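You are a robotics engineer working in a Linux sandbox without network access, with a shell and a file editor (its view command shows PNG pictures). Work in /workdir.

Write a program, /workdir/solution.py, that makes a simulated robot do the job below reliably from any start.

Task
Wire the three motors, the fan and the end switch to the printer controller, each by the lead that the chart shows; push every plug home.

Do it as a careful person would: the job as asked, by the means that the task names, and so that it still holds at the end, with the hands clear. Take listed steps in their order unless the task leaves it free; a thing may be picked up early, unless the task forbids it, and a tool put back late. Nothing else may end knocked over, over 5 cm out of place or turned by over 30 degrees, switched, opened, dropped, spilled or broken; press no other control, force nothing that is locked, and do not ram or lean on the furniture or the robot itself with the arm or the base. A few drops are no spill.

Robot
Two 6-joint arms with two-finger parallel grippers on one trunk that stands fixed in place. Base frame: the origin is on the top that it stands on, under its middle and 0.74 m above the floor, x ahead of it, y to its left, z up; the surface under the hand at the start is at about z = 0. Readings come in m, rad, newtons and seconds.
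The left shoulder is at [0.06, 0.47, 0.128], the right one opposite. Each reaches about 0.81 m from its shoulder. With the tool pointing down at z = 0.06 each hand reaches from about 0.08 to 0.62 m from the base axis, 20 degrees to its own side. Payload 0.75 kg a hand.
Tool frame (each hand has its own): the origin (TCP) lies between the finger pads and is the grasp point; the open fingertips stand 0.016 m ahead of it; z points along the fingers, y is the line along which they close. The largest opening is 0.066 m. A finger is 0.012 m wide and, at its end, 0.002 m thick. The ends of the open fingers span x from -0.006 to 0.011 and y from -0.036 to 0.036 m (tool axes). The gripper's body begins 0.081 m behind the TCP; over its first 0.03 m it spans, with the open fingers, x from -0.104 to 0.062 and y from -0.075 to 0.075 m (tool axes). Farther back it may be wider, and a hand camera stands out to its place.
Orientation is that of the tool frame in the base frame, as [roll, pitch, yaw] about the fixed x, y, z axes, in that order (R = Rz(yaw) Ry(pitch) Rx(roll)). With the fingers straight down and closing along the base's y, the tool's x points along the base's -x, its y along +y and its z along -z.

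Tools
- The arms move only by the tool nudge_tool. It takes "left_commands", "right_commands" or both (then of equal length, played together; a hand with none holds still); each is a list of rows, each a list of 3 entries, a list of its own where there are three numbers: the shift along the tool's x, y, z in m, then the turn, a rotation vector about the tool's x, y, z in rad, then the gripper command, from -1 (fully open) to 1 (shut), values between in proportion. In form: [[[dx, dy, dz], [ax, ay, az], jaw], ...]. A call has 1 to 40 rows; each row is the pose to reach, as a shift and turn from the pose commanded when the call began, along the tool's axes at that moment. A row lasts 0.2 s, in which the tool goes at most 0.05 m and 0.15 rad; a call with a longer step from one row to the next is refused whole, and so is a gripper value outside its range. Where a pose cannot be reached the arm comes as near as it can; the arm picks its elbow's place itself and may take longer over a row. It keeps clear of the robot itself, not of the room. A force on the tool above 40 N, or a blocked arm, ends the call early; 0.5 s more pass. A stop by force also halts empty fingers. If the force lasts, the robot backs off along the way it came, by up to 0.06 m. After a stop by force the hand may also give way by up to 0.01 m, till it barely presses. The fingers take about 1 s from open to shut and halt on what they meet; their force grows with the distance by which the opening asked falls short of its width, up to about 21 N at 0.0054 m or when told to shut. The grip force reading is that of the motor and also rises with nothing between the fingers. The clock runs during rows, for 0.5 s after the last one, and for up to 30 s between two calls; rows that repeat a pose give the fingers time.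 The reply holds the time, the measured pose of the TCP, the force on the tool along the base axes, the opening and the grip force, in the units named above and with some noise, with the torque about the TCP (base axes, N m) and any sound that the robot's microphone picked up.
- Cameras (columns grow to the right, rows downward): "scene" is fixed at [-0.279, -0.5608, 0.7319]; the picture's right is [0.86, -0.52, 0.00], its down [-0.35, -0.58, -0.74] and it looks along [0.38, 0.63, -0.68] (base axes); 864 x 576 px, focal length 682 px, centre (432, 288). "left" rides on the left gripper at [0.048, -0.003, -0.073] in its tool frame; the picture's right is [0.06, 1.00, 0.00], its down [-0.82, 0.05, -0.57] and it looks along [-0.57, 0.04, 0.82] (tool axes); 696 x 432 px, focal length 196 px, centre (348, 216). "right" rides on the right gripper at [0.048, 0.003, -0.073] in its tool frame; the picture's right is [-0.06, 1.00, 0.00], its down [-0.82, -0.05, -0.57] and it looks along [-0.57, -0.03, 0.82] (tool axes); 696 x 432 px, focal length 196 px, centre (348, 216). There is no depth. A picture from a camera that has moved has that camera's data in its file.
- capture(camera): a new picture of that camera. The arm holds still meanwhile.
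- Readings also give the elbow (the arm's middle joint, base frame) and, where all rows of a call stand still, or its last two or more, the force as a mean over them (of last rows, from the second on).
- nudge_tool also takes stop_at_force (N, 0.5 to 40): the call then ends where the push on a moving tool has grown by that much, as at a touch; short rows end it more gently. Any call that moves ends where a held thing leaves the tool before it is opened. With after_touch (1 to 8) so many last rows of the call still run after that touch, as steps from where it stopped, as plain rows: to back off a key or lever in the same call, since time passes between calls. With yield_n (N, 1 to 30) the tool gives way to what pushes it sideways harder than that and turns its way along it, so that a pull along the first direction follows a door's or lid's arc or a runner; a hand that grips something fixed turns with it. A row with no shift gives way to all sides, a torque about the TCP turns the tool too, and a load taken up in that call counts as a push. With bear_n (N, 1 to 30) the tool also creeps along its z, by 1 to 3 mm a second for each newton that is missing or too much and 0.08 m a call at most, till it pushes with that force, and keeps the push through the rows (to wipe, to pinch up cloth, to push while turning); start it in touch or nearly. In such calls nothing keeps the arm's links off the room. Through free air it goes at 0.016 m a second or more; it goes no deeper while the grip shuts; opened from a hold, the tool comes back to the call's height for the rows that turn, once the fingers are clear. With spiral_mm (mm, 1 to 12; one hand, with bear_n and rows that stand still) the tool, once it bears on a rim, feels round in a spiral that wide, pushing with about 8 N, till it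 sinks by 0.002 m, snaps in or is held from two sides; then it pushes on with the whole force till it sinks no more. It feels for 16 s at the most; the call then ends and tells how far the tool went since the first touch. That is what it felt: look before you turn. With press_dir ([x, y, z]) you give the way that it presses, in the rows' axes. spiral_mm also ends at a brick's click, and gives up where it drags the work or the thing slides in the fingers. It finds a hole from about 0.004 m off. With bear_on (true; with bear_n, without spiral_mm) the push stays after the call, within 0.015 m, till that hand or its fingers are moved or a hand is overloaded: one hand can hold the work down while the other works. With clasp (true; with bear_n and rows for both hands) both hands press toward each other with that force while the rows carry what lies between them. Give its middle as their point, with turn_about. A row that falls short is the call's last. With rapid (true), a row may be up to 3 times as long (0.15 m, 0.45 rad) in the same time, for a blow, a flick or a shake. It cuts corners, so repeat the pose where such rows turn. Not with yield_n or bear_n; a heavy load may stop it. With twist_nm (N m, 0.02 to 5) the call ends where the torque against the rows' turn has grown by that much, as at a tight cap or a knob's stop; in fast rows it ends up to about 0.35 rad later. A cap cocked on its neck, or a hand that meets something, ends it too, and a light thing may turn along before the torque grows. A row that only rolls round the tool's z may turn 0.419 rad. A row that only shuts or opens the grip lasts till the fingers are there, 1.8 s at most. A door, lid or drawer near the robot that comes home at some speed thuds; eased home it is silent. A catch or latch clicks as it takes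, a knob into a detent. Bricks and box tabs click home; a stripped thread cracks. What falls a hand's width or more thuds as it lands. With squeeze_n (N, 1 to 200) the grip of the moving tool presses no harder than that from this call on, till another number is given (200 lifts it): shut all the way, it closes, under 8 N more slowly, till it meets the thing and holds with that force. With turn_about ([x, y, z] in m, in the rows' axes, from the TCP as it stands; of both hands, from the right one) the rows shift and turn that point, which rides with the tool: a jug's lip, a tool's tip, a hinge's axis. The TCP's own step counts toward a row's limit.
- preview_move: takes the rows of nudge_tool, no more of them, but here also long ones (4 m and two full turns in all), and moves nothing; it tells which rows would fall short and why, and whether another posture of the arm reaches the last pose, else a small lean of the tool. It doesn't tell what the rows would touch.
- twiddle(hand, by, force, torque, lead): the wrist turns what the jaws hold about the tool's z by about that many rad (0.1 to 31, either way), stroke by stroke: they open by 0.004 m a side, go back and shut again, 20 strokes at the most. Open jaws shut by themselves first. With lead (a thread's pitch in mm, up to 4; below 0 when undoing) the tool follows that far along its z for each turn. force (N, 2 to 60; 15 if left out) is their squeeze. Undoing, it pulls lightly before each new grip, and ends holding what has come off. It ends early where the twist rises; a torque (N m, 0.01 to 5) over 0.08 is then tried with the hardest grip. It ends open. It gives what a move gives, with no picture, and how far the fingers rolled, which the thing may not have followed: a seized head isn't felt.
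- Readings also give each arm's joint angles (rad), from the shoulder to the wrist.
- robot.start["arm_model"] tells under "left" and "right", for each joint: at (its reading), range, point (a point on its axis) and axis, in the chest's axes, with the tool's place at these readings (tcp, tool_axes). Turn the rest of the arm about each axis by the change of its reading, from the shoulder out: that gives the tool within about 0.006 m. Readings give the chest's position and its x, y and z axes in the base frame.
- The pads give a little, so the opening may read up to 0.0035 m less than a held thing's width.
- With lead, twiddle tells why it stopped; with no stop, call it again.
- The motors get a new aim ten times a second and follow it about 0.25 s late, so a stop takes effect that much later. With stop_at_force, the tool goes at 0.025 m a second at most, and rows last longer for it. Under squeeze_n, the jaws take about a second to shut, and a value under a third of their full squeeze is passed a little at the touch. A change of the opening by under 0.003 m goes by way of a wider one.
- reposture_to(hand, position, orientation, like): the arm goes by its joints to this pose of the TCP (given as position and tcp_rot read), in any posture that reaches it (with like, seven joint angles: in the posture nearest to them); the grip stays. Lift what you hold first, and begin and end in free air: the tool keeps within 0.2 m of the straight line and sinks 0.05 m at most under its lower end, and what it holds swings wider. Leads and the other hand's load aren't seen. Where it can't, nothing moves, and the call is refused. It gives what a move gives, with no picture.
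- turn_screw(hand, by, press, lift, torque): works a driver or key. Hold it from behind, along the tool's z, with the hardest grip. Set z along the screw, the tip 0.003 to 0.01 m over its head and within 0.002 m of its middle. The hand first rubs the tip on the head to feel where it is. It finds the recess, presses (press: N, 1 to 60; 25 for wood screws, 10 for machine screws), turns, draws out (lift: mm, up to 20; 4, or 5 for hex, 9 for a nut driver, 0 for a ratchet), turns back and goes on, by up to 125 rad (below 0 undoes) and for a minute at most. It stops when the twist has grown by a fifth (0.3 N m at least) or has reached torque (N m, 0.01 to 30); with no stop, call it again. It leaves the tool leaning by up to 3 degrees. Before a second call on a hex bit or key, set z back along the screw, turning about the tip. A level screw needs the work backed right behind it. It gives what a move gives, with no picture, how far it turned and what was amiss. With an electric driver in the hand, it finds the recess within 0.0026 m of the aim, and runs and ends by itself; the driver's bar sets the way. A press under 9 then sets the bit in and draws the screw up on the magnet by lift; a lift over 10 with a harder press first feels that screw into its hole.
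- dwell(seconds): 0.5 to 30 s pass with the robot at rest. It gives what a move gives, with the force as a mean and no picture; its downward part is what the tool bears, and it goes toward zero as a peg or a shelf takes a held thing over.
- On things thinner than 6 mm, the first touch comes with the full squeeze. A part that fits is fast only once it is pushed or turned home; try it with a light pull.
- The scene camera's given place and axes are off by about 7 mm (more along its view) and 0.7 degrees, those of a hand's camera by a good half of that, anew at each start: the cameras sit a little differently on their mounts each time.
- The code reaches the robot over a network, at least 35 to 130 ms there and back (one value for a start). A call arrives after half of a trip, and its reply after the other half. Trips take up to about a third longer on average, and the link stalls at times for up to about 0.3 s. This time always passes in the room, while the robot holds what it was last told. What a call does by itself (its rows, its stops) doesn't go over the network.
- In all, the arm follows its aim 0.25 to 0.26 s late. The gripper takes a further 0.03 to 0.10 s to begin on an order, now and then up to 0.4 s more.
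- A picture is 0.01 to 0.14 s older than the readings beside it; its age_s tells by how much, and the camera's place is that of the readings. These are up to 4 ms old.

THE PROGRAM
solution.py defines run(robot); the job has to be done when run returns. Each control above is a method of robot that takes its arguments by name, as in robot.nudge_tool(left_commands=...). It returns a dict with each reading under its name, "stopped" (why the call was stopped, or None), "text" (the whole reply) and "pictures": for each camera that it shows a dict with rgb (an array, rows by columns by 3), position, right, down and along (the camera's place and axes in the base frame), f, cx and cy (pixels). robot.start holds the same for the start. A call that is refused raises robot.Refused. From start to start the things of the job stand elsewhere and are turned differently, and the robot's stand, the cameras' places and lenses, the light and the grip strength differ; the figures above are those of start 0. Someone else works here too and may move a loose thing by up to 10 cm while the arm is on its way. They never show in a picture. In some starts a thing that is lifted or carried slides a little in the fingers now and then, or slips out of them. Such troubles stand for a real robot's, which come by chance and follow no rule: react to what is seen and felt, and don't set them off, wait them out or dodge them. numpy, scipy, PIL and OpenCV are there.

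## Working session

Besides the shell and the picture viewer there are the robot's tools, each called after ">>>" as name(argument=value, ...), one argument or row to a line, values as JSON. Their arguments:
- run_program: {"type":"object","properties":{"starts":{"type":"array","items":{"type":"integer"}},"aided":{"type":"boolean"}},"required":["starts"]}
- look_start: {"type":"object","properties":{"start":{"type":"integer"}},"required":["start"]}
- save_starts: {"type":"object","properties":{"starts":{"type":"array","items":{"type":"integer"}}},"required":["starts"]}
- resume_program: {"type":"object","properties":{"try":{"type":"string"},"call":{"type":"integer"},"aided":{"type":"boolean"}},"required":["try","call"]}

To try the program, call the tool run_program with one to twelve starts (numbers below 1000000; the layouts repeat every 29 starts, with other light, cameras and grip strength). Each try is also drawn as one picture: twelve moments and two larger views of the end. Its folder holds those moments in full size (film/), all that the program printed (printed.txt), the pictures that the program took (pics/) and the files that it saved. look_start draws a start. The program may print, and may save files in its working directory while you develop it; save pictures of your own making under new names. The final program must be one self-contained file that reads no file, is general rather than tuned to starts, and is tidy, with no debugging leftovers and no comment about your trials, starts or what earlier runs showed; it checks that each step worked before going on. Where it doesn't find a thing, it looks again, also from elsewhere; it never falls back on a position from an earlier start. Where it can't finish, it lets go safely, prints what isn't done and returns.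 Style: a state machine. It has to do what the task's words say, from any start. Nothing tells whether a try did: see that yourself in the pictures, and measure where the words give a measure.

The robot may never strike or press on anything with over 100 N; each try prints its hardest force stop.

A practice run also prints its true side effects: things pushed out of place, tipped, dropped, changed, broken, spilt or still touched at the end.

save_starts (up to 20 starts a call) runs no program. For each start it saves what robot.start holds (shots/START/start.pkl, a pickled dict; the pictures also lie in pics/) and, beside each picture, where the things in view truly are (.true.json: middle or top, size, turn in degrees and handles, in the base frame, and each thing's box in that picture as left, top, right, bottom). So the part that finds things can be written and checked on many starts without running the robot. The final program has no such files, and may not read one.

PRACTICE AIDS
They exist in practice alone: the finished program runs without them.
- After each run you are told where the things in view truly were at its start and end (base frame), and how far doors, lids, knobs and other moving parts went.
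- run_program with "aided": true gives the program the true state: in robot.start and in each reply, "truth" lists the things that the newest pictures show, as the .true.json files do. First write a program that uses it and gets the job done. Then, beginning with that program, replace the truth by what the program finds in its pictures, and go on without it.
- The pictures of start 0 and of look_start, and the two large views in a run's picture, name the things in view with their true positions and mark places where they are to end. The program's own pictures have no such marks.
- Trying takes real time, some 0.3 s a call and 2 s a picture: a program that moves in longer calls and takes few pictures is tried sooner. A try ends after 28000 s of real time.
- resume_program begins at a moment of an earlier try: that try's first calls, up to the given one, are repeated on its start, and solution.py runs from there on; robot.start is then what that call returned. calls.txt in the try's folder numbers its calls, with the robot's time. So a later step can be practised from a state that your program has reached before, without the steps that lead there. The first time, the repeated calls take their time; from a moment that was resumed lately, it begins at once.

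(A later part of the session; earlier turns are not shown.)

```bash
cd /workdir; sed -n 420,745p src/e_task.py
```

```text
    def fits_socket(self):
        """Whether the plug lies in the fingers so that they can push it home without meeting the device."""
        tool = self.held.inverse()
        tip, lean = tool([0.0, 0.0, 0.016]), np.arctan2(tool.R[0, 2], -tool.R[2, 2])
        print("tip", tip * 1e3, lean / DEG)  # dbg
        return (-0.011 < tip[0] < min(0.0055, 0.002 + 0.035 * lean) and -0.009 < tip[2] < 0.002
                and -6 * DEG < lean < 42 * DEG)

    def hand_over(self):
        """Holds out a plug that was taken on its edge, so that the other hand can take it by its sides."""
        giver, taker = self.arm, self.arms[OTHER[self.arm.hand]]
        side, idle = SIDE[giver.hand], taker
        slant = turn([0.0, -12 * DEG, 0.0]) @ turn([-side * 48 * DEG, 0.0, 0.0])
        offers = sorted((Pose([0.17, y, 0.1], slant) @ self.held.inverse() for y in np.linspace(-0.08, 0.08, 5)),
                        key=lambda offer: np.linalg.norm(offer.p - giver.pose.p))
        self.go(next((offer for offer in offers if giver.can_pass(*giver.way(offer, 0.09))), offers[0]), 0.09)
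        if not self.holds(ON_CABLE, ON_EDGE):
            raise Setback("the plug has slipped")
        plug = (giver.pose @ self.held).nudged([0.0, 0.0, 0.0, side * 90 * DEG, 0.0, 0.0])

        def above(height):
            return grasp_in_air(plug.nudged([0.0, 0.0, height]), -0.003)

        try:
            self.go(above(0.06), 0.0, taker, opening=0.027)
            for height in (0.045, 0.024):
                self.move(above(height), arm=taker)
                fit = find_pinched(taker.look(), self.colour, plug, 2, self.swells[taker.hand])
                print("offered", fit and (plug.to(fit.pose) * np.repeat([1e3, 1 / DEG], 3), fit.share))  # dbg
                if fit is None or fit.share < 0.4:
                    raise Setback("the plug isn't seen in the other hand")
                plug = fit.pose
            for height in (0.016, 0.004, 0.0):
                self.move(above(height), arm=taker, pace=0.015, stop_at_force=30)
            taker.grip(0.0, 2)
            print("width", taker.width, taker.force, giver.force)  # dbg
            if not ON_SIDES[0] < taker.width <= ON_SIDES[1]:
                raise Setback("the other hand didn't get the plug by its sides")
            self.arm, self.held, idle = taker, taker.pose.inverse() @ plug, giver
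        finally:
            idle.grip(0.026)
            self.move(idle.pose.nudged([0.0, 0.0, -0.05]), arm=idle, pace=0.015)
            self.park(idle)
        fit = self.see_held([0.002, 0.002, 0.002, 0.02, 0.1, 0.05], self.swells[taker.hand])[1]
        return self.carry if fit and self.holds(ON_SIDES) and self.fits_socket() else self.lay

    def tug(self):
        """Takes the lead by its cable, to draw a plug that can't be taken out into the open."""
        anchors, cable = self.anchors(), self.table.points[self.table.cable(self.colour)]
        if not len(cable):
            raise Setback(f"the {self.colour} lead isn't seen")
        if self.plug:
            end, goal = self.plug.pose.p, self.plug.pose([-0.035, 0.0, 0.0])
        else:
            end = goal = cable[np.argmax(np.linalg.norm(cable - (anchors[0] if anchors else np.zeros(3)), axis=1))]

        def ways(hands, middle):
            for point, yaw in self.table.cable_holds(self.colour, middle):
                if not self.was_refused(point) and all(np.linalg.norm(point - anchor) > 0.1 for anchor in anchors):
                    poses = [grasp_pose(lying(*point[:2], facing), tilt).moved(-0.0008 * UP)
                             for facing in sorted((wrap(yaw), wrap(yaw + np.pi)), key=abs) for tilt in (0, -15, 20)]
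                    yield from [(hand, pose) for hand in hands for pose in poses
                                if self.table.clears(pose) and self.arms[hand].reaches(pose)][:3]

        aimed = self.hover(ways(sorted(HANDS, key=lambda hand: hand not in self.hands_at(self.target)), goal))
        if aimed is None:
            self.refused = []
            raise Setback(f"the {self.colour} lead can't be taken anywhere")
        self.table.note(self.arm.look())
        pose = next((pose for _, pose in itertools.islice(ways([self.arm.hand], aimed.p), 9)
                     if is_near(aimed, pose, 0.02, 0.6) and self.can_close_at(pose)), None)
        self.refused.append(aimed.p)
        if pose is None:
            return self.choose
        self.close_on(pose, 0.02, LIGHT_SQUEEZE)
        if not self.holds(ON_CABLE):
            raise Setback("the fingers didn't close on the cable")
        yaw = self.arm.facing(pose)
        yaw += np.pi * ((end - pose.p) @ yawed(yaw)[:, 0] < 0)
        reach = np.clip(np.linalg.norm((end - pose.p)[:2]), 0.03, 0.08)
        self.held = self.arm.pose.inverse() @ lying(*(pose.p + reach * yawed(yaw)[:, 0])[:2], yaw)
        self.awry, self.tether = False, max([0.22] + [np.linalg.norm(pose.p - anchor) for anchor in anchors])
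        self.draw_out(0.035, yaw)
        return self.lay

    # ------------------------------------------------------------ states: putting a plug down

    def places(self):
        """Where the held plug might lie: within the other hand's reach if that must take it on or help to
        turn it, and differently each time if its cable keeps it from lying well."""
        hand, anchors, heading = self.arm.hand, self.anchors(), 0.0
        y = SIDE[hand] * np.clip(SIDE[hand] * self.arm.pose.p[1], 0.0, 0.25)
        fence = self.fences.get(self.colour)
        if fence:
            places = self.table.free_places(self.colour, [0.16, fence.y + 0.03 * fence.side], fence.side * 25 * DEG)
            return filter(fence.is_behind, places)
        if hand not in self.hands_at(self.target) or self.awry and self.holds(ON_EDGE) and self.lays % 3 < 2:
            y = -SIDE[hand] * (0.04 + 0.025 * min(self.lays, 2))
        elif self.awry or self.lays > 1:
            goal, (heading, distance) = self.survey.mouths[self.target, 1], next(self.trials)
            side = np.sign(goal - self.survey.mouths[self.sockets(self.colour), 1].mean())
            y = anchors[0][1] + side * distance if anchors else goal + side * (distance - 0.25)
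            heading *= side * DEG
        return self.table.free_places(self.colour, [0.18, y], heading)

    def lay(self):
        """Lays the plug down in a free place, from where a hand can take it on to its socket."""
        arm, takers, anchors, tried = self.arm, self.hands_at(self.target), self.anchors(), 0
        for place in self.places():
            pose = place.moved((0.0015 + 0.003 * self.awry) * UP) @ self.held.inverse()
            pose.p[2] = max(pose.p[2], 0.018)
            if (all(np.linalg.norm(place.p - anchor) < self.tether for anchor in anchors) and self.table.clears(pose)
                    and arm.reaches(pose, 0.015)
                    and any(self.arms[hand].reaches(grasp_pose(place), 0.055) for hand in takers)):
                if arm.can_pass(*arm.way(pose.moved(HOVER), CRUISE), pose):
                    break
                tried += 1
                if tried > 20:
                    raise Setback("there is no way to a free place")
        else:
            raise Setback("there is no free place for the plug")
        print("lay at", place.p, place.yaw / DEG, "AWRY" * self.awry)  # dbg
        self.go(pose.moved(HOVER))
        self.move(pose.moved(0.008 * UP), pace=0.015)
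        arm.move(pose, free=False, stop_at_force=8)
        print("down", arm.pose.to(pose)[:3] * 1e3, arm.force, arm.width)  # dbg
        self.let_go()
        self.arm.rise(0.09)
        self.place, self.lays = place, self.lays + 1
        return self.choose

    # ------------------------------------------------------------ states: plugging in

    def carry(self):
        socket = self.survey.socket(self.target)
        self.go(self.nose_at(socket, -0.04).moved(0.025 * UP), 0.09, pace=0.025)
        print("carried", self.arm.force, self.arm.width)  # dbg
        if not self.holds(ON_SIDES):
            raise Setback("the plug has slipped")
        self.survey.sight(self.arm.hand, self.arm.look())
        return self.insert

    def insert(self):
        """Sights the plug and the socket together, sets the nose into the mouth and pushes it home."""
        arm, width = self.arm, MOUTH_WIDTH[SOCKETS[self.target][1]]
        gauge = [0.0006, 0.0005, 0.0006, 0.01, 0.03, 0.02], self.swells[arm.hand]
        for offset in (0.0, 0.0014, -0.0014, 0.0028, -0.0028):
            socket = self.survey.socket(self.target)
            self.move(self.nose_at(socket, -0.026), pace=0.015)
            self.move(self.nose_at(socket, -0.018))
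            view, fit = self.see_held(*gauge)
            if fit is None or not self.holds(ON_SIDES):
                raise Setback("the plug has slipped")
            if not self.fits_socket():
                break
            fit = fit_socket(view, socket, width, 0.0005)
            print("socket", socket.to(fit.pose)[:3] * 1e3, fit.share)  # dbg
            socket = (fit.pose if fit.share > 0.5 else socket).moved(offset * UP)
            self.doubts[self.target] = 2
            self.enter(socket, -0.009)
            if self.nose_in(socket)[0] < -0.0013:
                self.sweep(socket)
                self.enter(socket, -0.004)
            if (self.push_home(socket, range(4, 26, 3))
                    or self.see_held(*gauge)[1] and self.nose_in(socket)[0] > NOSE - 0.001):
                return self.release
            self.move(self.nose_at(socket, -0.006, *self.nose_in(socket)[1:]), pace=0.005, free=False)
        self.move(self.nose_at(socket, -0.04))
        return self.lay

    def enter(self, socket, start):
        """Brings the nose straight up to the mouth from this depth."""
        for _ in range(3):
            for depth in np.linspace(start, -0.002, 3):
                self.move(self.nose_at(socket, depth))
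            print(" aim", self.nose_in(socket) * 1e3)  # dbg
            if np.abs(self.nose_in(socket)[1:]).max() < 0.0008:
                break
        self.move(self.nose_at(socket, 0.002), free=False)
        print(" touch", self.nose_in(socket) * 1e3, self.arm.force)  # dbg

    def sweep(self, socket):
        """Comes down before the mouth from above, to get a cable that hangs across it under the plug."""
        print("sweep")  # dbg
        corners = [(-0.014, 0.0), (-0.014, 0.018), (-0.002, 0.018), (-0.002, -0.006), (-0.003, 0.0)]
        self.move(*(self.nose_at(socket, depth, 0.0, z) for depth, z in corners), pace=0.005, free=False)

    def push_home(self, socket, forces):
        """Pushes ever harder till the catch is heard, and then on to the bottom. Returns whether it was heard."""
        def push(force):
            depth, y, z = self.nose_in(socket)
            done = self.arm.move(self.nose_at(socket, max(depth, 0.001) + 0.001, 0.7 * y, 0.7 * z), free=False,
                                 lead=[self.arm.give(force * socket.R[:, 0], socket.p)])
            print(" push", force, self.nose_in(socket) * 1e3, self.arm.force)  # dbg
            return done and np.abs(self.nose_in(socket)[1:]).max() < 0.005

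        snaps = self.heard("snap")
        for force in forces:
            on_course = push(force)
            if self.heard("snap") > snaps:
                self.table.seated[self.target] = self.colour
                push(max(force, 16))
                return True
            if not on_course:
                break
        return False

    def release(self):
        """Lets go of the plug in its socket and looks at how it sits."""
        self.let_go()
        pose = self.arm.pose
        self.unsure, self.lays = [self.target], 0
        self.move(pose.moved([-0.004, 0.0, 0.02]), pose.moved([-0.01, 0.0, 0.05]))
        seat = find_seated(self.arm.look(), self.colour, self.table.home(self.target))
        if seat and self.target in self.table.seated:
            self.unsure = []
        return self.choose

    # ------------------------------------------------------------ states: checking

    def look_at_socket(self, index):
        """Makes this socket the target and looks at it. Returns the pose of the plug in it, or None.

        A plug that may be short of home becomes a suspect."""
        self.target, self.colour = index, self.wiring[index]
        home, hands = self.table.home(index), self.hands_at(index)
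        hand = self.arm.hand if self.arm.hand in hands else hands[0]
        self.suspects.pop(index, None)
        self.use(hand)
        for yaw in (0, 25):
            pose = grasp_pose(home).moved([-0.01, 0.0, 0.075, 0.0, 0.0, SIDE[hand] * yaw * DEG])
            self.go(pose, pose.p[2], pace=0.045, opening=0.04)
            seat = find_seated(self.arm.look(), self.colour, home)
            if seat:
                off = home.inverse() @ seat
                gap = BODY[1] * abs(off.yaw) - off.p[0]
                if (gap > DOUBTFUL or index not in self.table.seated) and self.presses[index] < 3:
                    self.suspects[index] = gap
                self.table.seated[index] = self.colour
                return seat
        self.table.seated.pop(index, None)
        self.table.forget()
        return None

    def check(self):
        """Has every socket looked at once more."""
        self.unsure, self.checked = sorted(self.wiring)[::int(SIDE[self.arm.hand])], True
        return self.inspect

    def inspect(self):
        """Sees whether a socket's plug is there, and how it sits."""
        self.look_at_socket(self.unsure.pop(0))
        return self.choose

    def press(self):
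        """Takes the plug that stands out farthest, sets it straight and pushes it home again."""
        seat = self.look_at_socket(max(self.suspects, key=self.suspects.get))
        if seat is None:
            return self.choose
        self.suspects.pop(self.target, None)
        self.presses[self.target] += 1
        self.unsure, self.checked = [self.target], False
        pose = grasp_pose(seat).moved((SOCKET_Z - BODY[2]) * UP)
        self.move(pose.moved(0.03 * UP), opening=0.025)
        self.close_on(pose, 0.025, LIGHT_SQUEEZE)
        if not self.holds(ON_SIDES):
            raise Setback("the fingers didn't close on the plug alone")
        self.arm.grip(0.0, 2)
        self.held = self.arm.pose.inverse() @ seat
        self.push_home(self.survey.socket(self.target), range(7, 20, 3))
        return self.release

    # ------------------------------------------------------------ states: ending

    def recover(self):
        """Puts down what is held and lifts the hand clear."""
        arm = self.arm
        if self.held is not None and arm.width > ON_CABLE[0]:
            depth, *aside = self.nose_in(self.survey.socket(self.target))
            if depth > 0.002 and np.hypot(*aside) < 0.005:
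                return self.release
            if self.failed not in (self.lay, self.recover):
                arm.move(arm.pose.moved([-0.02 * (self.failed == self.insert), 0.0, 0.0]))
                self.awry = not self.holds(ON_SIDES, ON_CABLE)
                return self.lay
            if self.failed == self.lay:
                self.lower()
        self.let_go()
        self.arm.rise(CRUISE)
        if not self.survey.sightings:
            return self.find_sockets
        return self.choose if self.order else self.plan if self.wiring else self.read_chart

    def lower(self):
        """Lowers what is held to the table, right there or in front of the devices."""
        pose = self.arm.pose
        if self.table.among_devices(pose.p + [0.05, 0.0, 0.0]):
            pose.p[0] = self.survey.row.p[0] - 0.05
        self.arm.move(pose, Pose([*pose.p[:2], 0.025], pose.R), pace=0.015, free=False, stop_at_force=12)

    def finish(self):
        """Takes the hands clear and tells what is left undone."""
        try:
            if self.held is not None:
                self.lower()
                self.let_go()
            for arm in self.arms.values():
                self.park(arm)
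        except (Setback, self.robot.Refused) as setback:
            print("The hand couldn't be parked:", setback)
            self.arm.grip(0.026)
            self.arm.rise(0.15)
        missing = [SOCKETS[index][0] for index in range(len(SOCKETS)) if index not in self.table.seated]
        if missing:
            print("Not plugged in: " + ", ".join(missing))
        elif self.heard("snap") - self.heard("pop") < len(SOCKETS):
            print("All plugs are in their sockets, but not every catch was heard to take.")
        else:
            print("All five leads are plugged in.")


def run(robot):
    Job(robot).run()
```

```bash
cd /workdir; cat src/b_vision.py
```

```text
# ---------------------------------------------------------------- pictures

def camera_pose(picture):
    axes = np.array([picture["right"], picture["down"], picture["along"]], float).T
    return Pose(picture["position"], Rotation.from_matrix(axes).as_matrix())


def sample(image, points):
    """The image at sub-pixel places (NaN outside of it)."""
    grid = (points.reshape(points.shape[0], -1, 2) - 0.5).astype(np.float32)
    values = cv2.remap(image, grid, None, cv2.INTER_LINEAR, borderValue=np.nan)
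    return values.reshape(points.shape[:-1])


class View:
    """A hand camera's picture, balanced so that the table is white, and where it was taken from."""

    def __init__(self, picture, pose):
        self.pose, self.f = pose, picture["f"]
        self.centre = np.array([picture["cx"], picture["cy"]])
        rgb = picture["rgb"].astype(np.float32)
        table = rgb[:150:2, ::2].reshape(-1, 3)
        level = table.min(1)
        self.rgb = rgb / np.maximum(np.median(table[level >= np.median(level)], 0), 1.0)
        red, green, blue = np.moveaxis(self.rgb, 2, 0)
        self.chroma = np.dstack([red - (green + blue) / 2, np.float32(0.866) * (green - blue)])
        self.brightest = np.maximum(np.maximum(red, green), blue)
        self.whiteness = np.minimum(np.minimum(red, green), blue)
        self.saturation = cv2.magnitude(self.chroma[..., 0], self.chroma[..., 1]) / (self.brightest + 0.08)

    def project(self, points, pose=None):
        pose = pose or self.pose
        local = (np.asarray(points) - pose.p) @ pose.R
        return self.centre + self.f * local[..., :2] / np.maximum(local[..., 2:], 1e-3)

    def rays(self, pixels):
        flat = (np.asarray(pixels, float) - self.centre) / self.f
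        return np.concatenate([flat, np.ones_like(flat[..., :1])], -1) @ self.pose.R.T

    def at_height(self, pixels, z):
        rays = self.rays(pixels)
        return self.pose.p + rays * (z - self.pose.p[2]) / np.minimum(rays[..., 2:], -1e-3)

    def scale(self, points):
        """Pixels to a metre at these points."""
        return self.f / np.maximum((np.asarray(points) - self.pose.p) @ self.pose.R[:, 2], 1e-3)

    def shows(self, points, margin=4):
        pixels = self.project(points)
        return np.all((pixels > margin) & (pixels < 2 * self.centre - margin), -1)

    def tint(self, colour, strictness=1.0):
        """How strongly each pixel has this colour."""
        cos, sin = np.cos(HUES[colour] * DEG), np.sin(HUES[colour] * DEG)
        turned = cv2.transform(self.chroma, np.array([[cos, sin], [-sin, cos]]))
        return (turned[..., 0] - np.float32(strictness) * np.abs(turned[..., 1])).clip(0)

    def mask(self, colour):
        return (self.tint(colour, 2.25) > 0) & (self.saturation > 0.2)

    def outline(self, points):
        """The pixel polygon round these points."""
        return cv2.convexHull(self.project(points).clip(-999, 1999).astype(np.int32))

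    def core(self, pose):
        """The pixels that lie well inside the body of a plug at this pose."""
        blank = np.zeros(self.brightest.shape, np.uint8)
        return cv2.fillConvexPoly(blank, self.outline(pose(box_corners(BODY - 0.002))), 1) > 0


Fit = collections.namedtuple("Fit", "pose share swell")
SWELL = (-0.3, 0.12)


def fit_edges(view, image, outline, start, spread, reaches, hidden=None, swell=(0.0, 0.15)):
    """Moves a model so that its edges lie on those of the image.

    outline(eye) lists the model's edges, spread is how far the model may shift and turn in its own
    axes, and hidden(pose, pixels) marks places to leave out. swell is the expected value and the
    spread of the pixels by which blur moves the edges outward. The fit's share tells how much of
    the outline was found where the model has it."""
    spread, step = np.r_[spread, swell[1]], np.zeros(7)
    fractions = np.array([0.14, 0.32, 0.5, 0.68, 0.86])
    for reach in reaches:
        pose = start.nudged(step)
        first, last, inner, sign = map(np.array, zip(*outline(pose.inverse()(view.pose.p))))
        points = first[:, None] + (last - first)[:, None] * fractions[:, None]
        pixels = view.project(pose(points))
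        along = pixels[:, -1] - pixels[:, 0]
        length = np.linalg.norm(along, axis=1) + 1e-6
        normal = along[:, ::-1] * [1, -1] / length[:, None]
        normal *= (sign * np.sign(((pixels[:, 0] - view.project(pose(inner))) * normal).sum(1)))[:, None]
        across = np.arange(-reach - 2, reach + 2.01, 0.25)
        beside = along[:, None] * np.array([-0.08, 0.0, 0.08])[:, None]
        profile = sample(image, pixels[:, :, None, None] + beside[:, None, :, None]
                         + normal[:, None, None, None] * across[:, None]).mean(2)
        drop, across = np.nan_to_num(profile[..., :-4] - profile[..., 4:]), across[2:-2]
        best = np.argmax(drop * np.exp(-0.5 * (across / reach) ** 2) * (np.abs(across) <= reach), -1)
        peak = np.take_along_axis(drop, best[..., None], -1)
        mass = (drop - 0.3 * peak).clip(0) * (np.abs(across - across[best][..., None]) <= 1.5)
        found = pixels + normal[:, None] * ((mass * across).sum(-1) / (mass.sum(-1) + 1e-9))[..., None]
        usable = np.repeat(np.minimum(length / 12, 1.0)[:, None], len(fractions), 1)
        if hidden:
            usable *= ~hidden(pose, pixels)
        strength = (peak[..., 0] / (0.25 * np.percentile(peak, 80) + 1e-6) - 0.3).clip(0, 1)
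        weight = (usable * strength).ravel()

        def misses(x):
            gap = view.project(start.nudged(x)(points)) - found
            return (gap * normal[:, None]).sum(-1).ravel() + swell[0] + x[6]

        miss, slope = jacobian(misses, step)
        change = np.zeros(7)
        for tolerance in (reach, reach / 2, max(reach / 4, 0.35)):
            robust = weight / (1 + ((miss + slope @ change) / tolerance) ** 2) / 0.4 ** 2
            change = -np.linalg.solve(slope.T * robust @ slope + np.diag(spread ** -2),
                                      slope.T * robust @ miss + step / spread ** 2)
        step = step + change
    good = (np.abs(miss + slope @ change) < 0.8) * weight
    return Fit(start.nudged(step), good.sum() / (usable.sum() + 1e-6), swell[0] + step[6])


# ---------------------------------------------------------------- plugs

def fit_plug(view, colour, start, spread, reaches=(4, 3, 2, 1.5), swell=(-0.1, 0.2)):
    def behind_boot(pose, pixels):
        root, end = view.project(pose([[-BODY[0], 0, 0], [-BODY[0] - BOOT - 0.01, 0, 0]]))
        along = (((pixels - root) @ (end - root)) / ((end - root) @ (end - root) + 1e-6)).clip(0, 1)
        gap = np.linalg.norm(pixels - root - along[..., None] * (end - root), axis=-1)
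        return gap < 0.0042 * view.scale(pose.p) + 0.5

    return fit_edges(view, view.tint(colour), lambda eye: box_outline(np.zeros(3), BODY, eye, FILLET),
                     start, spread, reaches, behind_boot, swell)


def lying(x, y, yaw, roll=0.0):
    """The pose of a plug that rests on the table."""
    height = FILLET + (BODY[1:] - FILLET) @ np.abs([np.sin(roll), np.cos(roll)])
    return Pose([x, y, height], yawed(yaw) @ turn([roll, 0, 0]))


def match_body(view, evidence, poses, slack):
    """Slides the silhouettes of these poses over the evidence, by up to slack.

    Returns for each pose its best score and the pixel at which its middle then lies."""
    middle, scale = view.project(poses[0].p), view.scale(poses[0].p)
    zoom = min(1.0, 1100.0 / scale)
    half = int(np.abs(view.project(poses[0].p + box_corners([0.016, 0.016, 0.012])) - middle).max() * zoom) + 3
    slack = int(slack * scale * zoom) + 1
    wide = half + slack
    warp = np.array([[zoom, 0, wide - (middle[0] - 0.5) * zoom], [0, zoom, wide - (middle[1] - 0.5) * zoom]])
    patch = cv2.warpAffine(evidence, warp, (2 * wide + 1, 2 * wide + 1))
    ring = np.ones((2 * max(1, round(0.0025 * scale * zoom)) + 1,) * 2, np.uint8)
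    scores, pixels = [], []
    for pose in poses:
        corners = (view.project(pose(box_corners(BODY - 0.0003))) - view.project(pose.p)) * zoom + half
        inside = cv2.fillConvexPoly(np.zeros((2 * half + 1,) * 2, np.uint8),
                                    cv2.convexHull((corners * 16).astype(np.int32)), 255, cv2.LINE_AA, 4)
        around = cv2.dilate(inside, ring) - inside
        template = (inside / inside.sum() - around / max(around.sum(), 1)).astype(np.float32)
        _, score, _, place = cv2.minMaxLoc(cv2.matchTemplate(patch, template, cv2.TM_CCORR))
        scores.append(score)
        pixels.append(middle + (np.array(place) - slack) / zoom)
    return np.array(scores), np.array(pixels)


def find_pinched(view, colour, expected, axis, swell):
    """A plug that is pinched along this axis of its own, or None. It may have slid and swung in the fingers."""
    evidence = (view.mask(colour) & (view.brightest > 0.06)).astype(np.float32)
    angles = np.arange(-48, 49, 8) * DEG
    poses = [expected.nudged(angle * np.eye(6)[3 + axis]) for angle in angles]
    scores, pixels = match_body(view, evidence, poses, 0.012)
    best = np.argmax(scores - 0.1 * np.abs(angles))
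    if scores[best] < 0.45:
        return None
    poses[best].p = view.pose.p + view.rays(pixels[best]) * view.f / view.scale(expected.p)
    spread = np.array([0.003, 0.003, 0.003, 0.02, 0.04, 0.04])
    spread[[axis, 3 + axis]] = 0.002, 0.2
    return fit_plug(view, colour, poses[best], spread, swell=swell)


def find_held(view, colour, expected, spread, swell):
    """The plug between the camera's own fingers, or None. If it hasn't slipped, it is within spread of expected."""
    fit = find_pinched(view, colour, expected, 1, swell)
    if fit is None:
        return None
    change = expected.inverse() @ fit.pose
    if np.linalg.norm(change.p[::2]) < 0.003 and abs(angle_of(change.R)[1]) < 0.1:
        bound = fit_plug(view, colour, expected.nudged([0.0, change.p[1], 0.0]), spread, swell=swell)
        if bound.share > fit.share - 0.05:
            fit = bound
    return fit if fit.share > 0.5 else None


def find_seated(view, colour, home):
    """The pose of the plug that sits in a socket, more or less deep, or None."""
    fits = [fit_plug(view, colour, home.nudged([-out, 0.0, 0.0]), [0.003, 0.002, 0.0003, 0.02, 0.03, 0.06], swell=SWELL)
            for out in (0.0, 0.005)]
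    fit = fits[int(fits[1].share > fits[0].share + 0.05)]
    print("   seated fit", (home.inverse() @ fit.pose).p * 1e3, (home.inverse() @ fit.pose).yaw / DEG, fit.share, view.mask(colour)[view.core(fit.pose)].mean())  # dbg
    return fit.pose if fit.share > 0.4 and view.mask(colour)[view.core(fit.pose)].mean() > 0.4 else None


def nose_first(view, pose):
    """Turns a plug's pose round if its dark boot lies where its white nose should."""
    reach = BODY[0] + np.array([0.003, 0.005, 0.007])
    places = np.array([[[sign * r, 0, 0] for r in reach] for sign in (1, -1)])
    ahead, behind = np.nan_to_num(sample(view.brightest, view.project(pose(places))), nan=0.6).min(1)
    if ahead < behind:
        pose = Pose(pose.p, yawed(np.pi) @ pose.R)
    return pose, abs(ahead - behind)


class Plug:
    """A loose plug: how well it was seen, and whether another lead lies over it."""

    def __init__(self, view, colour, pose, score):
        self.colour, self.pose, self.score = colour, pose, score
        self.quality = score * np.sqrt(view.scale(pose.p))
        inside = view.core(pose)
        foreign = (view.saturation > 0.3) & (view.tint(colour, 1.5) == 0)
        self.covered = foreign[inside].mean() > 0.04
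        self.roll = wrap(2 * np.arctan2(pose.R[2, 1], pose.R[2, 2])) / 2
        self.on_edge = abs(self.roll) > 50 * DEG


def fit_lying(view, colour, evidence, seed):
    """The plug that lies at about this point, or None.

    A twisted cable may keep it from lying flat, which only a close view can tell."""
    def best_match(point, yaws, rolls, slack):
        poses = [lying(*point[:2], yaw, roll) for yaw in yaws for roll in rolls]
        scores, pixels = match_body(view, evidence, poses, slack)
        best = np.argmax(scores)
        poses[best].p = view.at_height(pixels[best], poses[best].p[2])
        return poses[best], scores[best]

    rough, score = best_match(seed, np.arange(0, 180, 12) * DEG, np.array([0, 90]) * DEG, 0.010)
    if score < 0.55:
        return None
    rough, contrast = nose_first(view, rough)
    plugs, lies = [], [([0], 0.0), ([90], 0.03), ([20, 35, 50, 65], 0.05), ([-20, -35, -50, -65], 0.05)]
    for rolls, handicap in lies if view.scale(rough.p) > 1150 else lies[:1]:
        pose, score = best_match(rough.p, rough.yaw + np.array([-7, 0, 7]) * DEG, np.array(rolls) * DEG, 0.003)
        turns = [0.08, 0.08, 0.2] if abs(pose.R[2, 2]) > 0.7 else [0.08, 0.2, 0.08]
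        pose, share, _ = fit_plug(view, colour, pose, [0.003, 0.0015, 0.0015] + turns, swell=SWELL)
        plugs.append((score * share - handicap, pose, score * share * min(1.0, 0.5 + 2 * contrast)))
    global DBG; DBG = [(round(m, 2), round(np.arctan2(p.R[2, 1], p.R[2, 2]) / DEG)) for m, p, _ in plugs]  # dbg
    plug = Plug(view, colour, *max(plugs, key=lambda plug: plug[0])[1:])
    plug.dbg = DBG  # dbg
    return plug


def find_plugs(view, colours, on_table):
    """The plugs that lie on the table; on_table(point) tells where to look."""
    plugs = []
    rows, columns = np.indices(view.whiteness.shape)
    ground = view.at_height(np.stack([columns, rows], -1) + 0.5, BODY[2])
    scale = view.scale(ground)
    region = on_table(ground) & (scale > 380)
    for colour in colours:
        mask = view.mask(colour) & region
        if mask.sum() < 30:
            continue
        typical = np.percentile(view.saturation[mask], 70)
        mask &= (view.saturation > 0.55 * typical) | (cv2.erode(mask.astype(np.uint8), np.ones((5, 5))) > 0)
        evidence = np.where(mask, 1.0, 0.5 * (view.saturation > 0.3) * ~view.mask(colour)).astype(np.float32)
        thickness = cv2.distanceTransform(mask.astype(np.uint8), cv2.DIST_L2, 5) / scale
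        for _ in range(6):
            row, column = np.unravel_index(np.argmax(thickness), thickness.shape)
            if thickness[row, column] < 0.0038:
                break
            cv2.circle(thickness, (int(column), int(row)), int(0.008 * scale[row, column]), 0, -1)
            plug = fit_lying(view, colour, evidence, ground[row, column])
            if plug:
                cv2.fillConvexPoly(thickness, view.outline(plug.pose(box_corners(BODY + 0.002))), 0)
                if plug.score > 0.2 and view.shows(plug.pose(box_corners(BODY)), 0).all():
                    plugs.append(plug)
    return plugs


# ---------------------------------------------------------------- sockets

def find_mouths(view):
    """Pixels in the middle of dark oblongs that are framed in white, with their areas."""
    grey = cv2.resize(view.whiteness, None, fx=2, fy=2, interpolation=cv2.INTER_CUBIC)
    white = cv2.dilate(cv2.GaussianBlur(grey, (0, 0), 1.5), np.ones((25, 25), np.uint8))
    mouths = []
    for level in (0.5, 0.33, 0.66):
        count, labels, stats, middles = cv2.connectedComponentsWithStats(
            (grey < level * white).astype(np.uint8), connectivity=4)
        for k in range(1, count):
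            x, y, w, h, area = stats[k]
            if not 24 < area < 2600 or w < 0.7 * h or area < 0.45 * w * h or min(x, y) == 0:
                continue
            middle = (middles[k] + 0.5) / 2
            if any(np.linalg.norm(middle - other[:2]) < 3 for other in mouths):
                continue
            blob = np.argwhere(labels[y:y + h, x:x + w] == k)[:, ::-1].astype(np.int32)
            if area < 0.85 * cv2.contourArea(cv2.convexHull(blob)) or white[y + h // 2, x] < 0.4:
                continue
            mouths.append(np.r_[middle, area / 4])
    return np.array(mouths).reshape(-1, 3)


def socket_outline(width):
    mouth = np.array([[0, -1, -1], [0, 1, -1], [0, 1, 1], [0, -1, 1]]) * [0, width / 2, MOUTH_HEIGHT / 2]
    return lambda eye: (box_outline(COLLAR * [1, 0, 0], COLLAR, eye)
                        + [(mouth[k - 1], mouth[k], np.zeros(3), -1.0) for k in range(4)])


def fit_socket(view, start, width, spread=0.0008, hidden=None):
    return fit_edges(view, view.whiteness, socket_outline(width), start, [spread] * 3 + [0.004] * 3,
                     (2, 1.5, 1.5), hidden, (0.0, 0.3))


def match_mouths(view, mouths, points, prior):
    """Pairs the mouths in a picture with the sockets at these points, for a camera whose pose has
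    the covariance prior. Returns {socket: mouth} and the camera's pose that fits them."""
    def pixels(step):
        return view.project(points, view.pose.moved(step))

    sight = points - view.pose.p
    area = 0.010 * MOUTH_HEIGHT * view.scale(points) ** 3 * np.abs(sight[:, 0]) / view.f
    sized = np.abs(np.log(mouths[None, :, 2] / area[:, None])) < 0.9

    def distances(step, covariance):
        predicted, slope = jacobian(pixels, step)
        spread = slope @ covariance @ slope.transpose(0, 2, 1) + 0.8 ** 2 * np.eye(2)
        miss = mouths[None, :, :2] - predicted[:, None]
        distance = np.einsum("sma,sab,smb->sm", miss, np.linalg.inv(spread), miss)
        return np.where(sized, distance, np.inf), np.log(np.linalg.det(spread))

    def settle(pairs, step):
        for _ in range(2):
            miss, slope = jacobian(
                lambda x: (pixels(x)[list(pairs)] - mouths[list(pairs.values()), :2]).ravel() / 0.8, step)
            covariance = np.linalg.inv(slope.T @ slope + np.linalg.inv(prior))
            step = step - covariance @ (slope.T @ miss + np.linalg.solve(prior, step))
        return step, covariance

    best = ({}, view.pose, 0.0)
    first, size = distances(np.zeros(6), prior)
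    for socket, mouth in np.argwhere(first < 14):
        if best[0].get(socket) == mouth:
            continue
        pairs, merit, step = {socket: mouth}, 16 - first[socket, mouth] - size[socket], np.zeros(6)
        while True:
            step, covariance = settle(pairs, step)
            distance, sizes = distances(step, covariance)
            cost = np.where(distance < 14, distance + sizes[:, None], np.inf)
            cost[list(pairs)], cost[:, list(pairs.values())] = np.inf, np.inf
            a, b = np.unravel_index(np.argmin(cost), cost.shape)
            if cost[a, b] > 16:
                break
            pairs[a], merit = b, merit + 16 - cost[a, b]
        if merit > best[2]:
            best = (pairs, view.pose.moved(step), merit)
    return best[:2]


# ---------------------------------------------------------------- chart

def read_chart(view, foot):
    """The colours of the chart's bars from top to bottom, or None. It leans back from about x = foot.

    If the controller hides the lowest bar, that one has the colour that is left."""
    normal, heights = np.array([1.0, 0.0, -CHART_LEAN]), {}
    for colour in HUES:
        labels = cv2.connectedComponents(view.mask(colour).astype(np.uint8))[1]
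        bars = []
        for k in np.flatnonzero(np.bincount(labels.ravel())[1:] >= 20) + 1:
            rays = view.rays(np.argwhere(labels == k)[:, ::-1] + 0.5)
            if (rays @ normal).min() > 0:
                _, y, z = (view.pose.p + rays * (foot - view.pose.p @ normal) / (rays @ normal)[:, None]).T
                if y.std() > max(3 * z.std(), 0.008) and 0 < z.mean() < 0.25:
                    bars.append((y.std(), z.mean()))
        if bars:
            heights[colour] = max(bars)[1]
    colours = sorted(HUES, key=lambda colour: -heights.get(colour, 0.0))
    gaps = -np.diff(sorted(heights.values(), reverse=True))
    if len(heights) == len(HUES) or len(heights) == len(HUES) - 1 and min(heights.values()) > 1.4 * gaps.mean():
        return colours if gaps.min() > 0.65 * gaps.max() else None
    return None
```

```bash
cd /workdir; cat src/d_table.py; cat dev.py; cat sm.py
```

```text
# ---------------------------------------------------------------- the table

def patch(xs, ys):
    return np.array([[x, y, 0.0] for x, y in itertools.product(xs, ys)])


# A place for the fingers on a plug: how far along it, how wide they open, and whether cables lie under their tips.
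Spot = collections.namedtuple("Spot", "part shift opening high crowded")
PARTS = {"body": ((0.0, -0.004, 0.003), 0.008), "boot": ((-0.022, -0.026), 0.004), "nose": ((0.019,), 0.006)}


class Table:
    """The cables and the plugs on the table, as the hand cameras last saw them."""

    CELL, CORNER, CELLS = 0.002, np.array([-0.08, -0.68]), (350, 680)
    PLUG = patch(np.arange(-0.020, 0.0201, 0.002), np.arange(-0.007, 0.0071, 0.002))
    FINGER = np.arange(-0.007, 0.0071, 0.002)

    def __init__(self, survey):
        self.survey = survey
        cells = np.moveaxis(np.indices(self.CELLS), 0, -1)
        self.points = np.dstack([self.CORNER + cells * self.CELL, np.full(self.CELLS, 0.003)])
        self.cables = np.zeros(self.CELLS, np.uint8)
        self.seated = {}
        self.forget()

    def forget(self):
        """Marks all that was seen as out of date."""
        self.detail, self.plugs = np.zeros(self.CELLS), []

    def cells(self, points):
        cells = np.rint((points[..., :2] - self.CORNER) / self.CELL).astype(int).clip(0, np.array(self.CELLS) - 1)
        return cells[..., 0], cells[..., 1]

    def among_devices(self, points):
        x, y = np.moveaxis(self.survey.row.inverse()(points)[..., :2], -1, 0)
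        return (x > -0.002) & (y > ROW[-1] - 0.045) & (y < ROW[0] + 0.045)

    def open_ground(self, points):
        """Whether these places lie on the table, and not where the devices or the chart stand."""
        x, y = points[..., 0], np.abs(points[..., 1])
        return (x > -0.08) & (x < 0.62) & (y < 0.68) & ~((x > 0.37) & (y < 0.38)) & ~self.among_devices(points)

    def clears(self, pose):
        """Whether a hand in this pose stays clear of the devices, their plugs, the chart, the wall and the trunk."""
        hull = pose(HAND_HULL)
        x, y, z = hull.T
        chart = (x > 0.38 + CHART_LEAN * z) & (np.abs(y) < 0.36) & (z < 0.29)
        plugs = self.among_devices(hull + [0.035, 0.0, 0.0]) & (z < 0.042) & (HAND_HULL[:, 2] < 0)
        trunk = cv2.pointPolygonTest(cv2.convexHull(hull[:, :2].astype(np.float32)), (0.0, 0.0), True) > -0.005
        return not (trunk or np.any(chart | plugs | (x > 0.62) | (self.among_devices(hull) & (z < 0.09))))

    def home(self, index):
        """The pose of a plug that is home in this socket."""
        return self.survey.socket(index).nudged([-BODY[0], 0.0, 0.0])

    def note(self, view):
        """Takes in a picture. Returns the loose plugs that it shows."""
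        def is_seated(plug):
            return any(np.linalg.norm(view.project(self.home(index).p) - view.project(plug.pose.p))
                       < 0.018 * view.scale(plug.pose.p)
                       for index, colour in self.seated.items() if colour == plug.colour)

        found = [plug for plug in find_plugs(view, HUES, self.open_ground) if not is_seated(plug)]
        labels = np.where(view.brightest < 0.25, np.nan, 0.0).astype(np.float32)
        for number, colour in enumerate(HUES, 1):
            mask = (view.mask(colour) & (view.saturation > 0.27) & (view.brightest > 0.1)).astype(np.uint8)
            for plug in found:
                if plug.colour == colour:
                    cv2.fillConvexPoly(mask, view.outline(plug.pose(box_corners(BODY + 0.0025))), 0)
            labels[mask > 0] = number
        pixels = (view.project(self.points) - 0.5).clip(-9, 999).astype(np.float32)
        seen = cv2.remap(labels, pixels, None, cv2.INTER_NEAREST, borderValue=np.nan)
        detail = view.pose.p[2] / ((self.points - view.pose.p) ** 2).sum(-1)
        better = ~np.isnan(seen) & (detail > 0.9 * self.detail) & (detail > 0.8)
        self.cables[better] = (seen * self.open_ground(self.points))[better]
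        self.detail[better] = detail[better]
        for plug in found:
            same = [other for other in self.plugs
                    if other.colour == plug.colour and np.linalg.norm(other.pose.p - plug.pose.p) < 0.015]
            if all(other.quality < 1.1 * plug.quality for other in same):
                self.plugs = [other for other in self.plugs if other not in same] + [plug]
        return found

    def cable(self, colour):
        return self.cables == list(HUES).index(colour) + 1

    def loose(self, colour):
        """The loose plugs of a colour, the best seen first."""
        return sorted((plug for plug in self.plugs if plug.colour == colour), key=lambda plug: -plug.score)

    def solids(self, but=None):
        """The cells that plugs take up."""
        taken = np.zeros(self.CELLS, bool)
        for plug in self.plugs:
            if but is None or plug.colour != but.colour or np.linalg.norm(plug.pose.p - but.pose.p) > 0.015:
                taken[self.cells(lying(*plug.pose.p[:2], plug.pose.yaw)(self.PLUG))] = True
        for index in self.seated:
            taken[self.cells(self.home(index).nudged([-0.015, 0.0, 0.0])(self.PLUG * [2, 1, 1]))] = True
        return taken

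    def room(self, taken):
        """For each cell, how far the nearest taken one is."""
        return cv2.distanceTransform((~taken).astype(np.uint8), cv2.DIST_L2, 5) * self.CELL

    def spots(self, plug):
        """The best place for the fingers on each part of a plug."""
        solids, flat, spots = self.solids(plug), lying(*plug.pose.p[:2], plug.pose.yaw), []
        foreign = (self.cables > 0) & ~self.cable(plug.colour)
        for part, (shifts, half) in PARTS.items():
            choices = []
            for shift in shifts:
                tips = self.cells(flat(patch(self.FINGER + shift, np.outer([-1, 1], half + np.array([0.003, 0.005, 0.007])).flat)))
                between = self.cells(flat(patch(self.FINGER + shift, np.arange(-half - 0.007, half + 0.0071, 0.002))))
                covered = plug.covered if part == "body" else foreign[between].sum() > 1
                high = part == "body" and np.count_nonzero(self.cables[tips]) > 1
                choices.append(Spot(part, shift, 2 * half + 0.009, high, covered or solids[tips].any()))
            spots.append(min(choices, key=lambda spot: (spot.crowded, spot.high)))
        return spots

    def cable_holds(self, colour, middle):
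        """Places where the fingers fit round a lead's cable, as (point, direction), those near the middle first."""
        own = self.cable(colour)
        points = self.points[own]
        room = self.room(self.solids() | ((self.cables > 0) & ~own))[own]
        fresh = room > 0.008
        for k in np.argsort(np.linalg.norm(points - middle, axis=1) + 8 * (0.016 - room).clip(0)):
            distances = np.linalg.norm(points - points[k], axis=1)
            near = points[distances < 0.012]
            if fresh[k] and len(near) > 10:
                spread, axes = np.linalg.eigh(np.cov(near[:, :2].T))
                if spread[0] < 0.002 ** 2 and spread[1] > 0.005 ** 2:
                    fresh &= distances > 0.01
                    yield near.mean(0), np.arctan2(axes[1, 1], axes[0, 1])

    def free_places(self, colour, middle, heading):
        """Poses for a plug with room round it, near this middle and heading, the best first."""
        own = self.cable(colour)
        fixed = ~self.open_ground(self.points) | (np.linalg.norm(self.points, axis=-1) < 0.075)
        room = np.minimum(self.room(self.solids() | fixed | ((self.cables > 0) & ~own)), self.room(own) + 0.008)
        places = patch(np.arange(-0.08, 0.081, 0.008), np.arange(-0.16, 0.161, 0.008)) + [*middle, 0.0]
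        shape = np.vstack([patch([-0.02, 0.018], [0.0]), patch([-0.007, 0.007], [-0.01, 0.0, 0.01])])
        yaws = heading + np.array([0, 25, -25, 50, -50]) * DEG
        costs = [np.linalg.norm(places[:, :2] - middle, axis=1) + 0.04 * abs(yaw - heading)
                 - 12 * room[self.cells(places[:, None] + shape @ yawed(yaw).T)].min(1).clip(0, 0.018) for yaw in yaws]
        for k in np.argsort(np.ravel(costs))[:1500]:
            yield lying(*places[k % len(places), :2], yaws[k // len(places)])


# ---- practice harness
import pickle as _pk, time as _tm, traceback as _tb, builtins as _bi
_LOG = []; _TXT = open('notes.txt', 'w'); _ROB = []
def print(*a):
    _bi.print('[%d %.0fs]' % (len(_LOG), _ROB[0].t if _ROB else 0), *a, file=_TXT, flush=True)
np.set_printoptions(linewidth=200, suppress=True, precision=3, legacy='1.25')
Plug.__repr__ = lambda p: '<%s %.3f %.3f z%.1f yaw%.0f s%.2f%s%s>' % (p.colour, *p.pose.p[:2], p.pose.p[2] * 1e3, p.pose.yaw / DEG, p.score, ' COV' * int(p.covered), ' R%.0f' % (p.roll / DEG) * int(abs(p.roll) > 0.12))
class _Rec:
    def __init__(s, r):
        s._r = r; s.start = r.start; s.Refused = r.Refused; s.t = 0; s._put('start', {}, r.start); _ROB.append(s)
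    def _put(s, name, kw, rep):
        rep = dict(rep); s.t = rep.get('time_s', s.t); s.truth = rep.get('truth') or getattr(s, 'truth', None)
        rep['pictures'] = {c: dict(p, rgb=cv2.imencode('.jpg', p['rgb'], [cv2.IMWRITE_JPEG_QUALITY, 96, cv2.IMWRITE_JPEG_SAMPLING_FACTOR, cv2.IMWRITE_JPEG_SAMPLING_FACTOR_444])[1].tobytes()) for c, p in rep.get('pictures', {}).items()}
        extra = [l for l in rep.get('text', '').split('\n') if not l.startswith(('left', 'right', 'chest', 'time_s', 'taken','stops so far'))]+[l for l in rep.get('text','').split('\n') if 'out of reach' in l]
        st = [getattr(a, 'errors').copy() for a in _ARMS]
        _LOG.append((name, kw, rep, st))
        if extra and name != 'preview_move': print('   <<', name, extra)
    def __getattr__(s, name):
        def call(**kw):
            rep = getattr(s._r, name)(**kw); s._put(name, kw, rep); return rep
        return call
_ARMS = []
_init = Arm.__init__
def _init2(self, *a):
    _init(self, *a); _ARMS.append(self)
Arm.__init__ = _init2
_run = run
def run(robot):
    t = _tm.process_time()
    try:
        _run(_Rec(robot))
    except Exception:
        print(_tb.format_exc()); _bi.print('CRASH')
    print('cpu', _tm.process_time() - t)
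    _pk.dump(_LOG, open('log.pkl', 'wb'))
    _bi.print(open('notes.txt').read().split('\n')[-3][-200:])
# sm.py NNN : one-line summaries of a batch
import sys,glob,re,collections
for d in sorted(glob.glob(f'/workdir/runs/{sys.argv[1]}_*'),key=lambda d:int(d.split('start')[1])):
    try: T=open(d+'/notes.txt').read().split('\n')
    except Exception: print(d,'no notes'); continue
    c=collections.Counter(re.findall(r'== (\w+)','\n'.join(T)))
    q=[''.join(w[0] for w in re.findall(r"'(\w+)'",l.split('}')[1])) for l in T if "{0:" in l]
    print(d.split('/')[-1],*q[:1],*[f'{k}={c[k]}' for k in ('pick','lay','tug','insert','inspect','press','recover') if c[k]],'tries=%d'%sum(' touch' in l for l in T),'snaps=%d'%sum('snap' in l for l in T),T[-3][:70])
    G=collections.defaultdict(list)
    for l in T:
        m=re.match(r'\[(\d+) \d+s\]\s*(.*)',l)
        if m and ('etback' in l or ('heard' in l and 'snap' not in l) or 'passed its limit' in l or 'out of reach' in l):
            G[re.sub(r'stopped in row \d+ \(\w+ hand\): |Setback: |the |<< nudge_tool ','',m[2])[:58]].append(m[1])
        elif 'Error' in l: print('    ',l[:150])
    for k,v in G.items(): print('    ',k,'@',','.join(v[:6]),'...'*(len(v)>6))
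```

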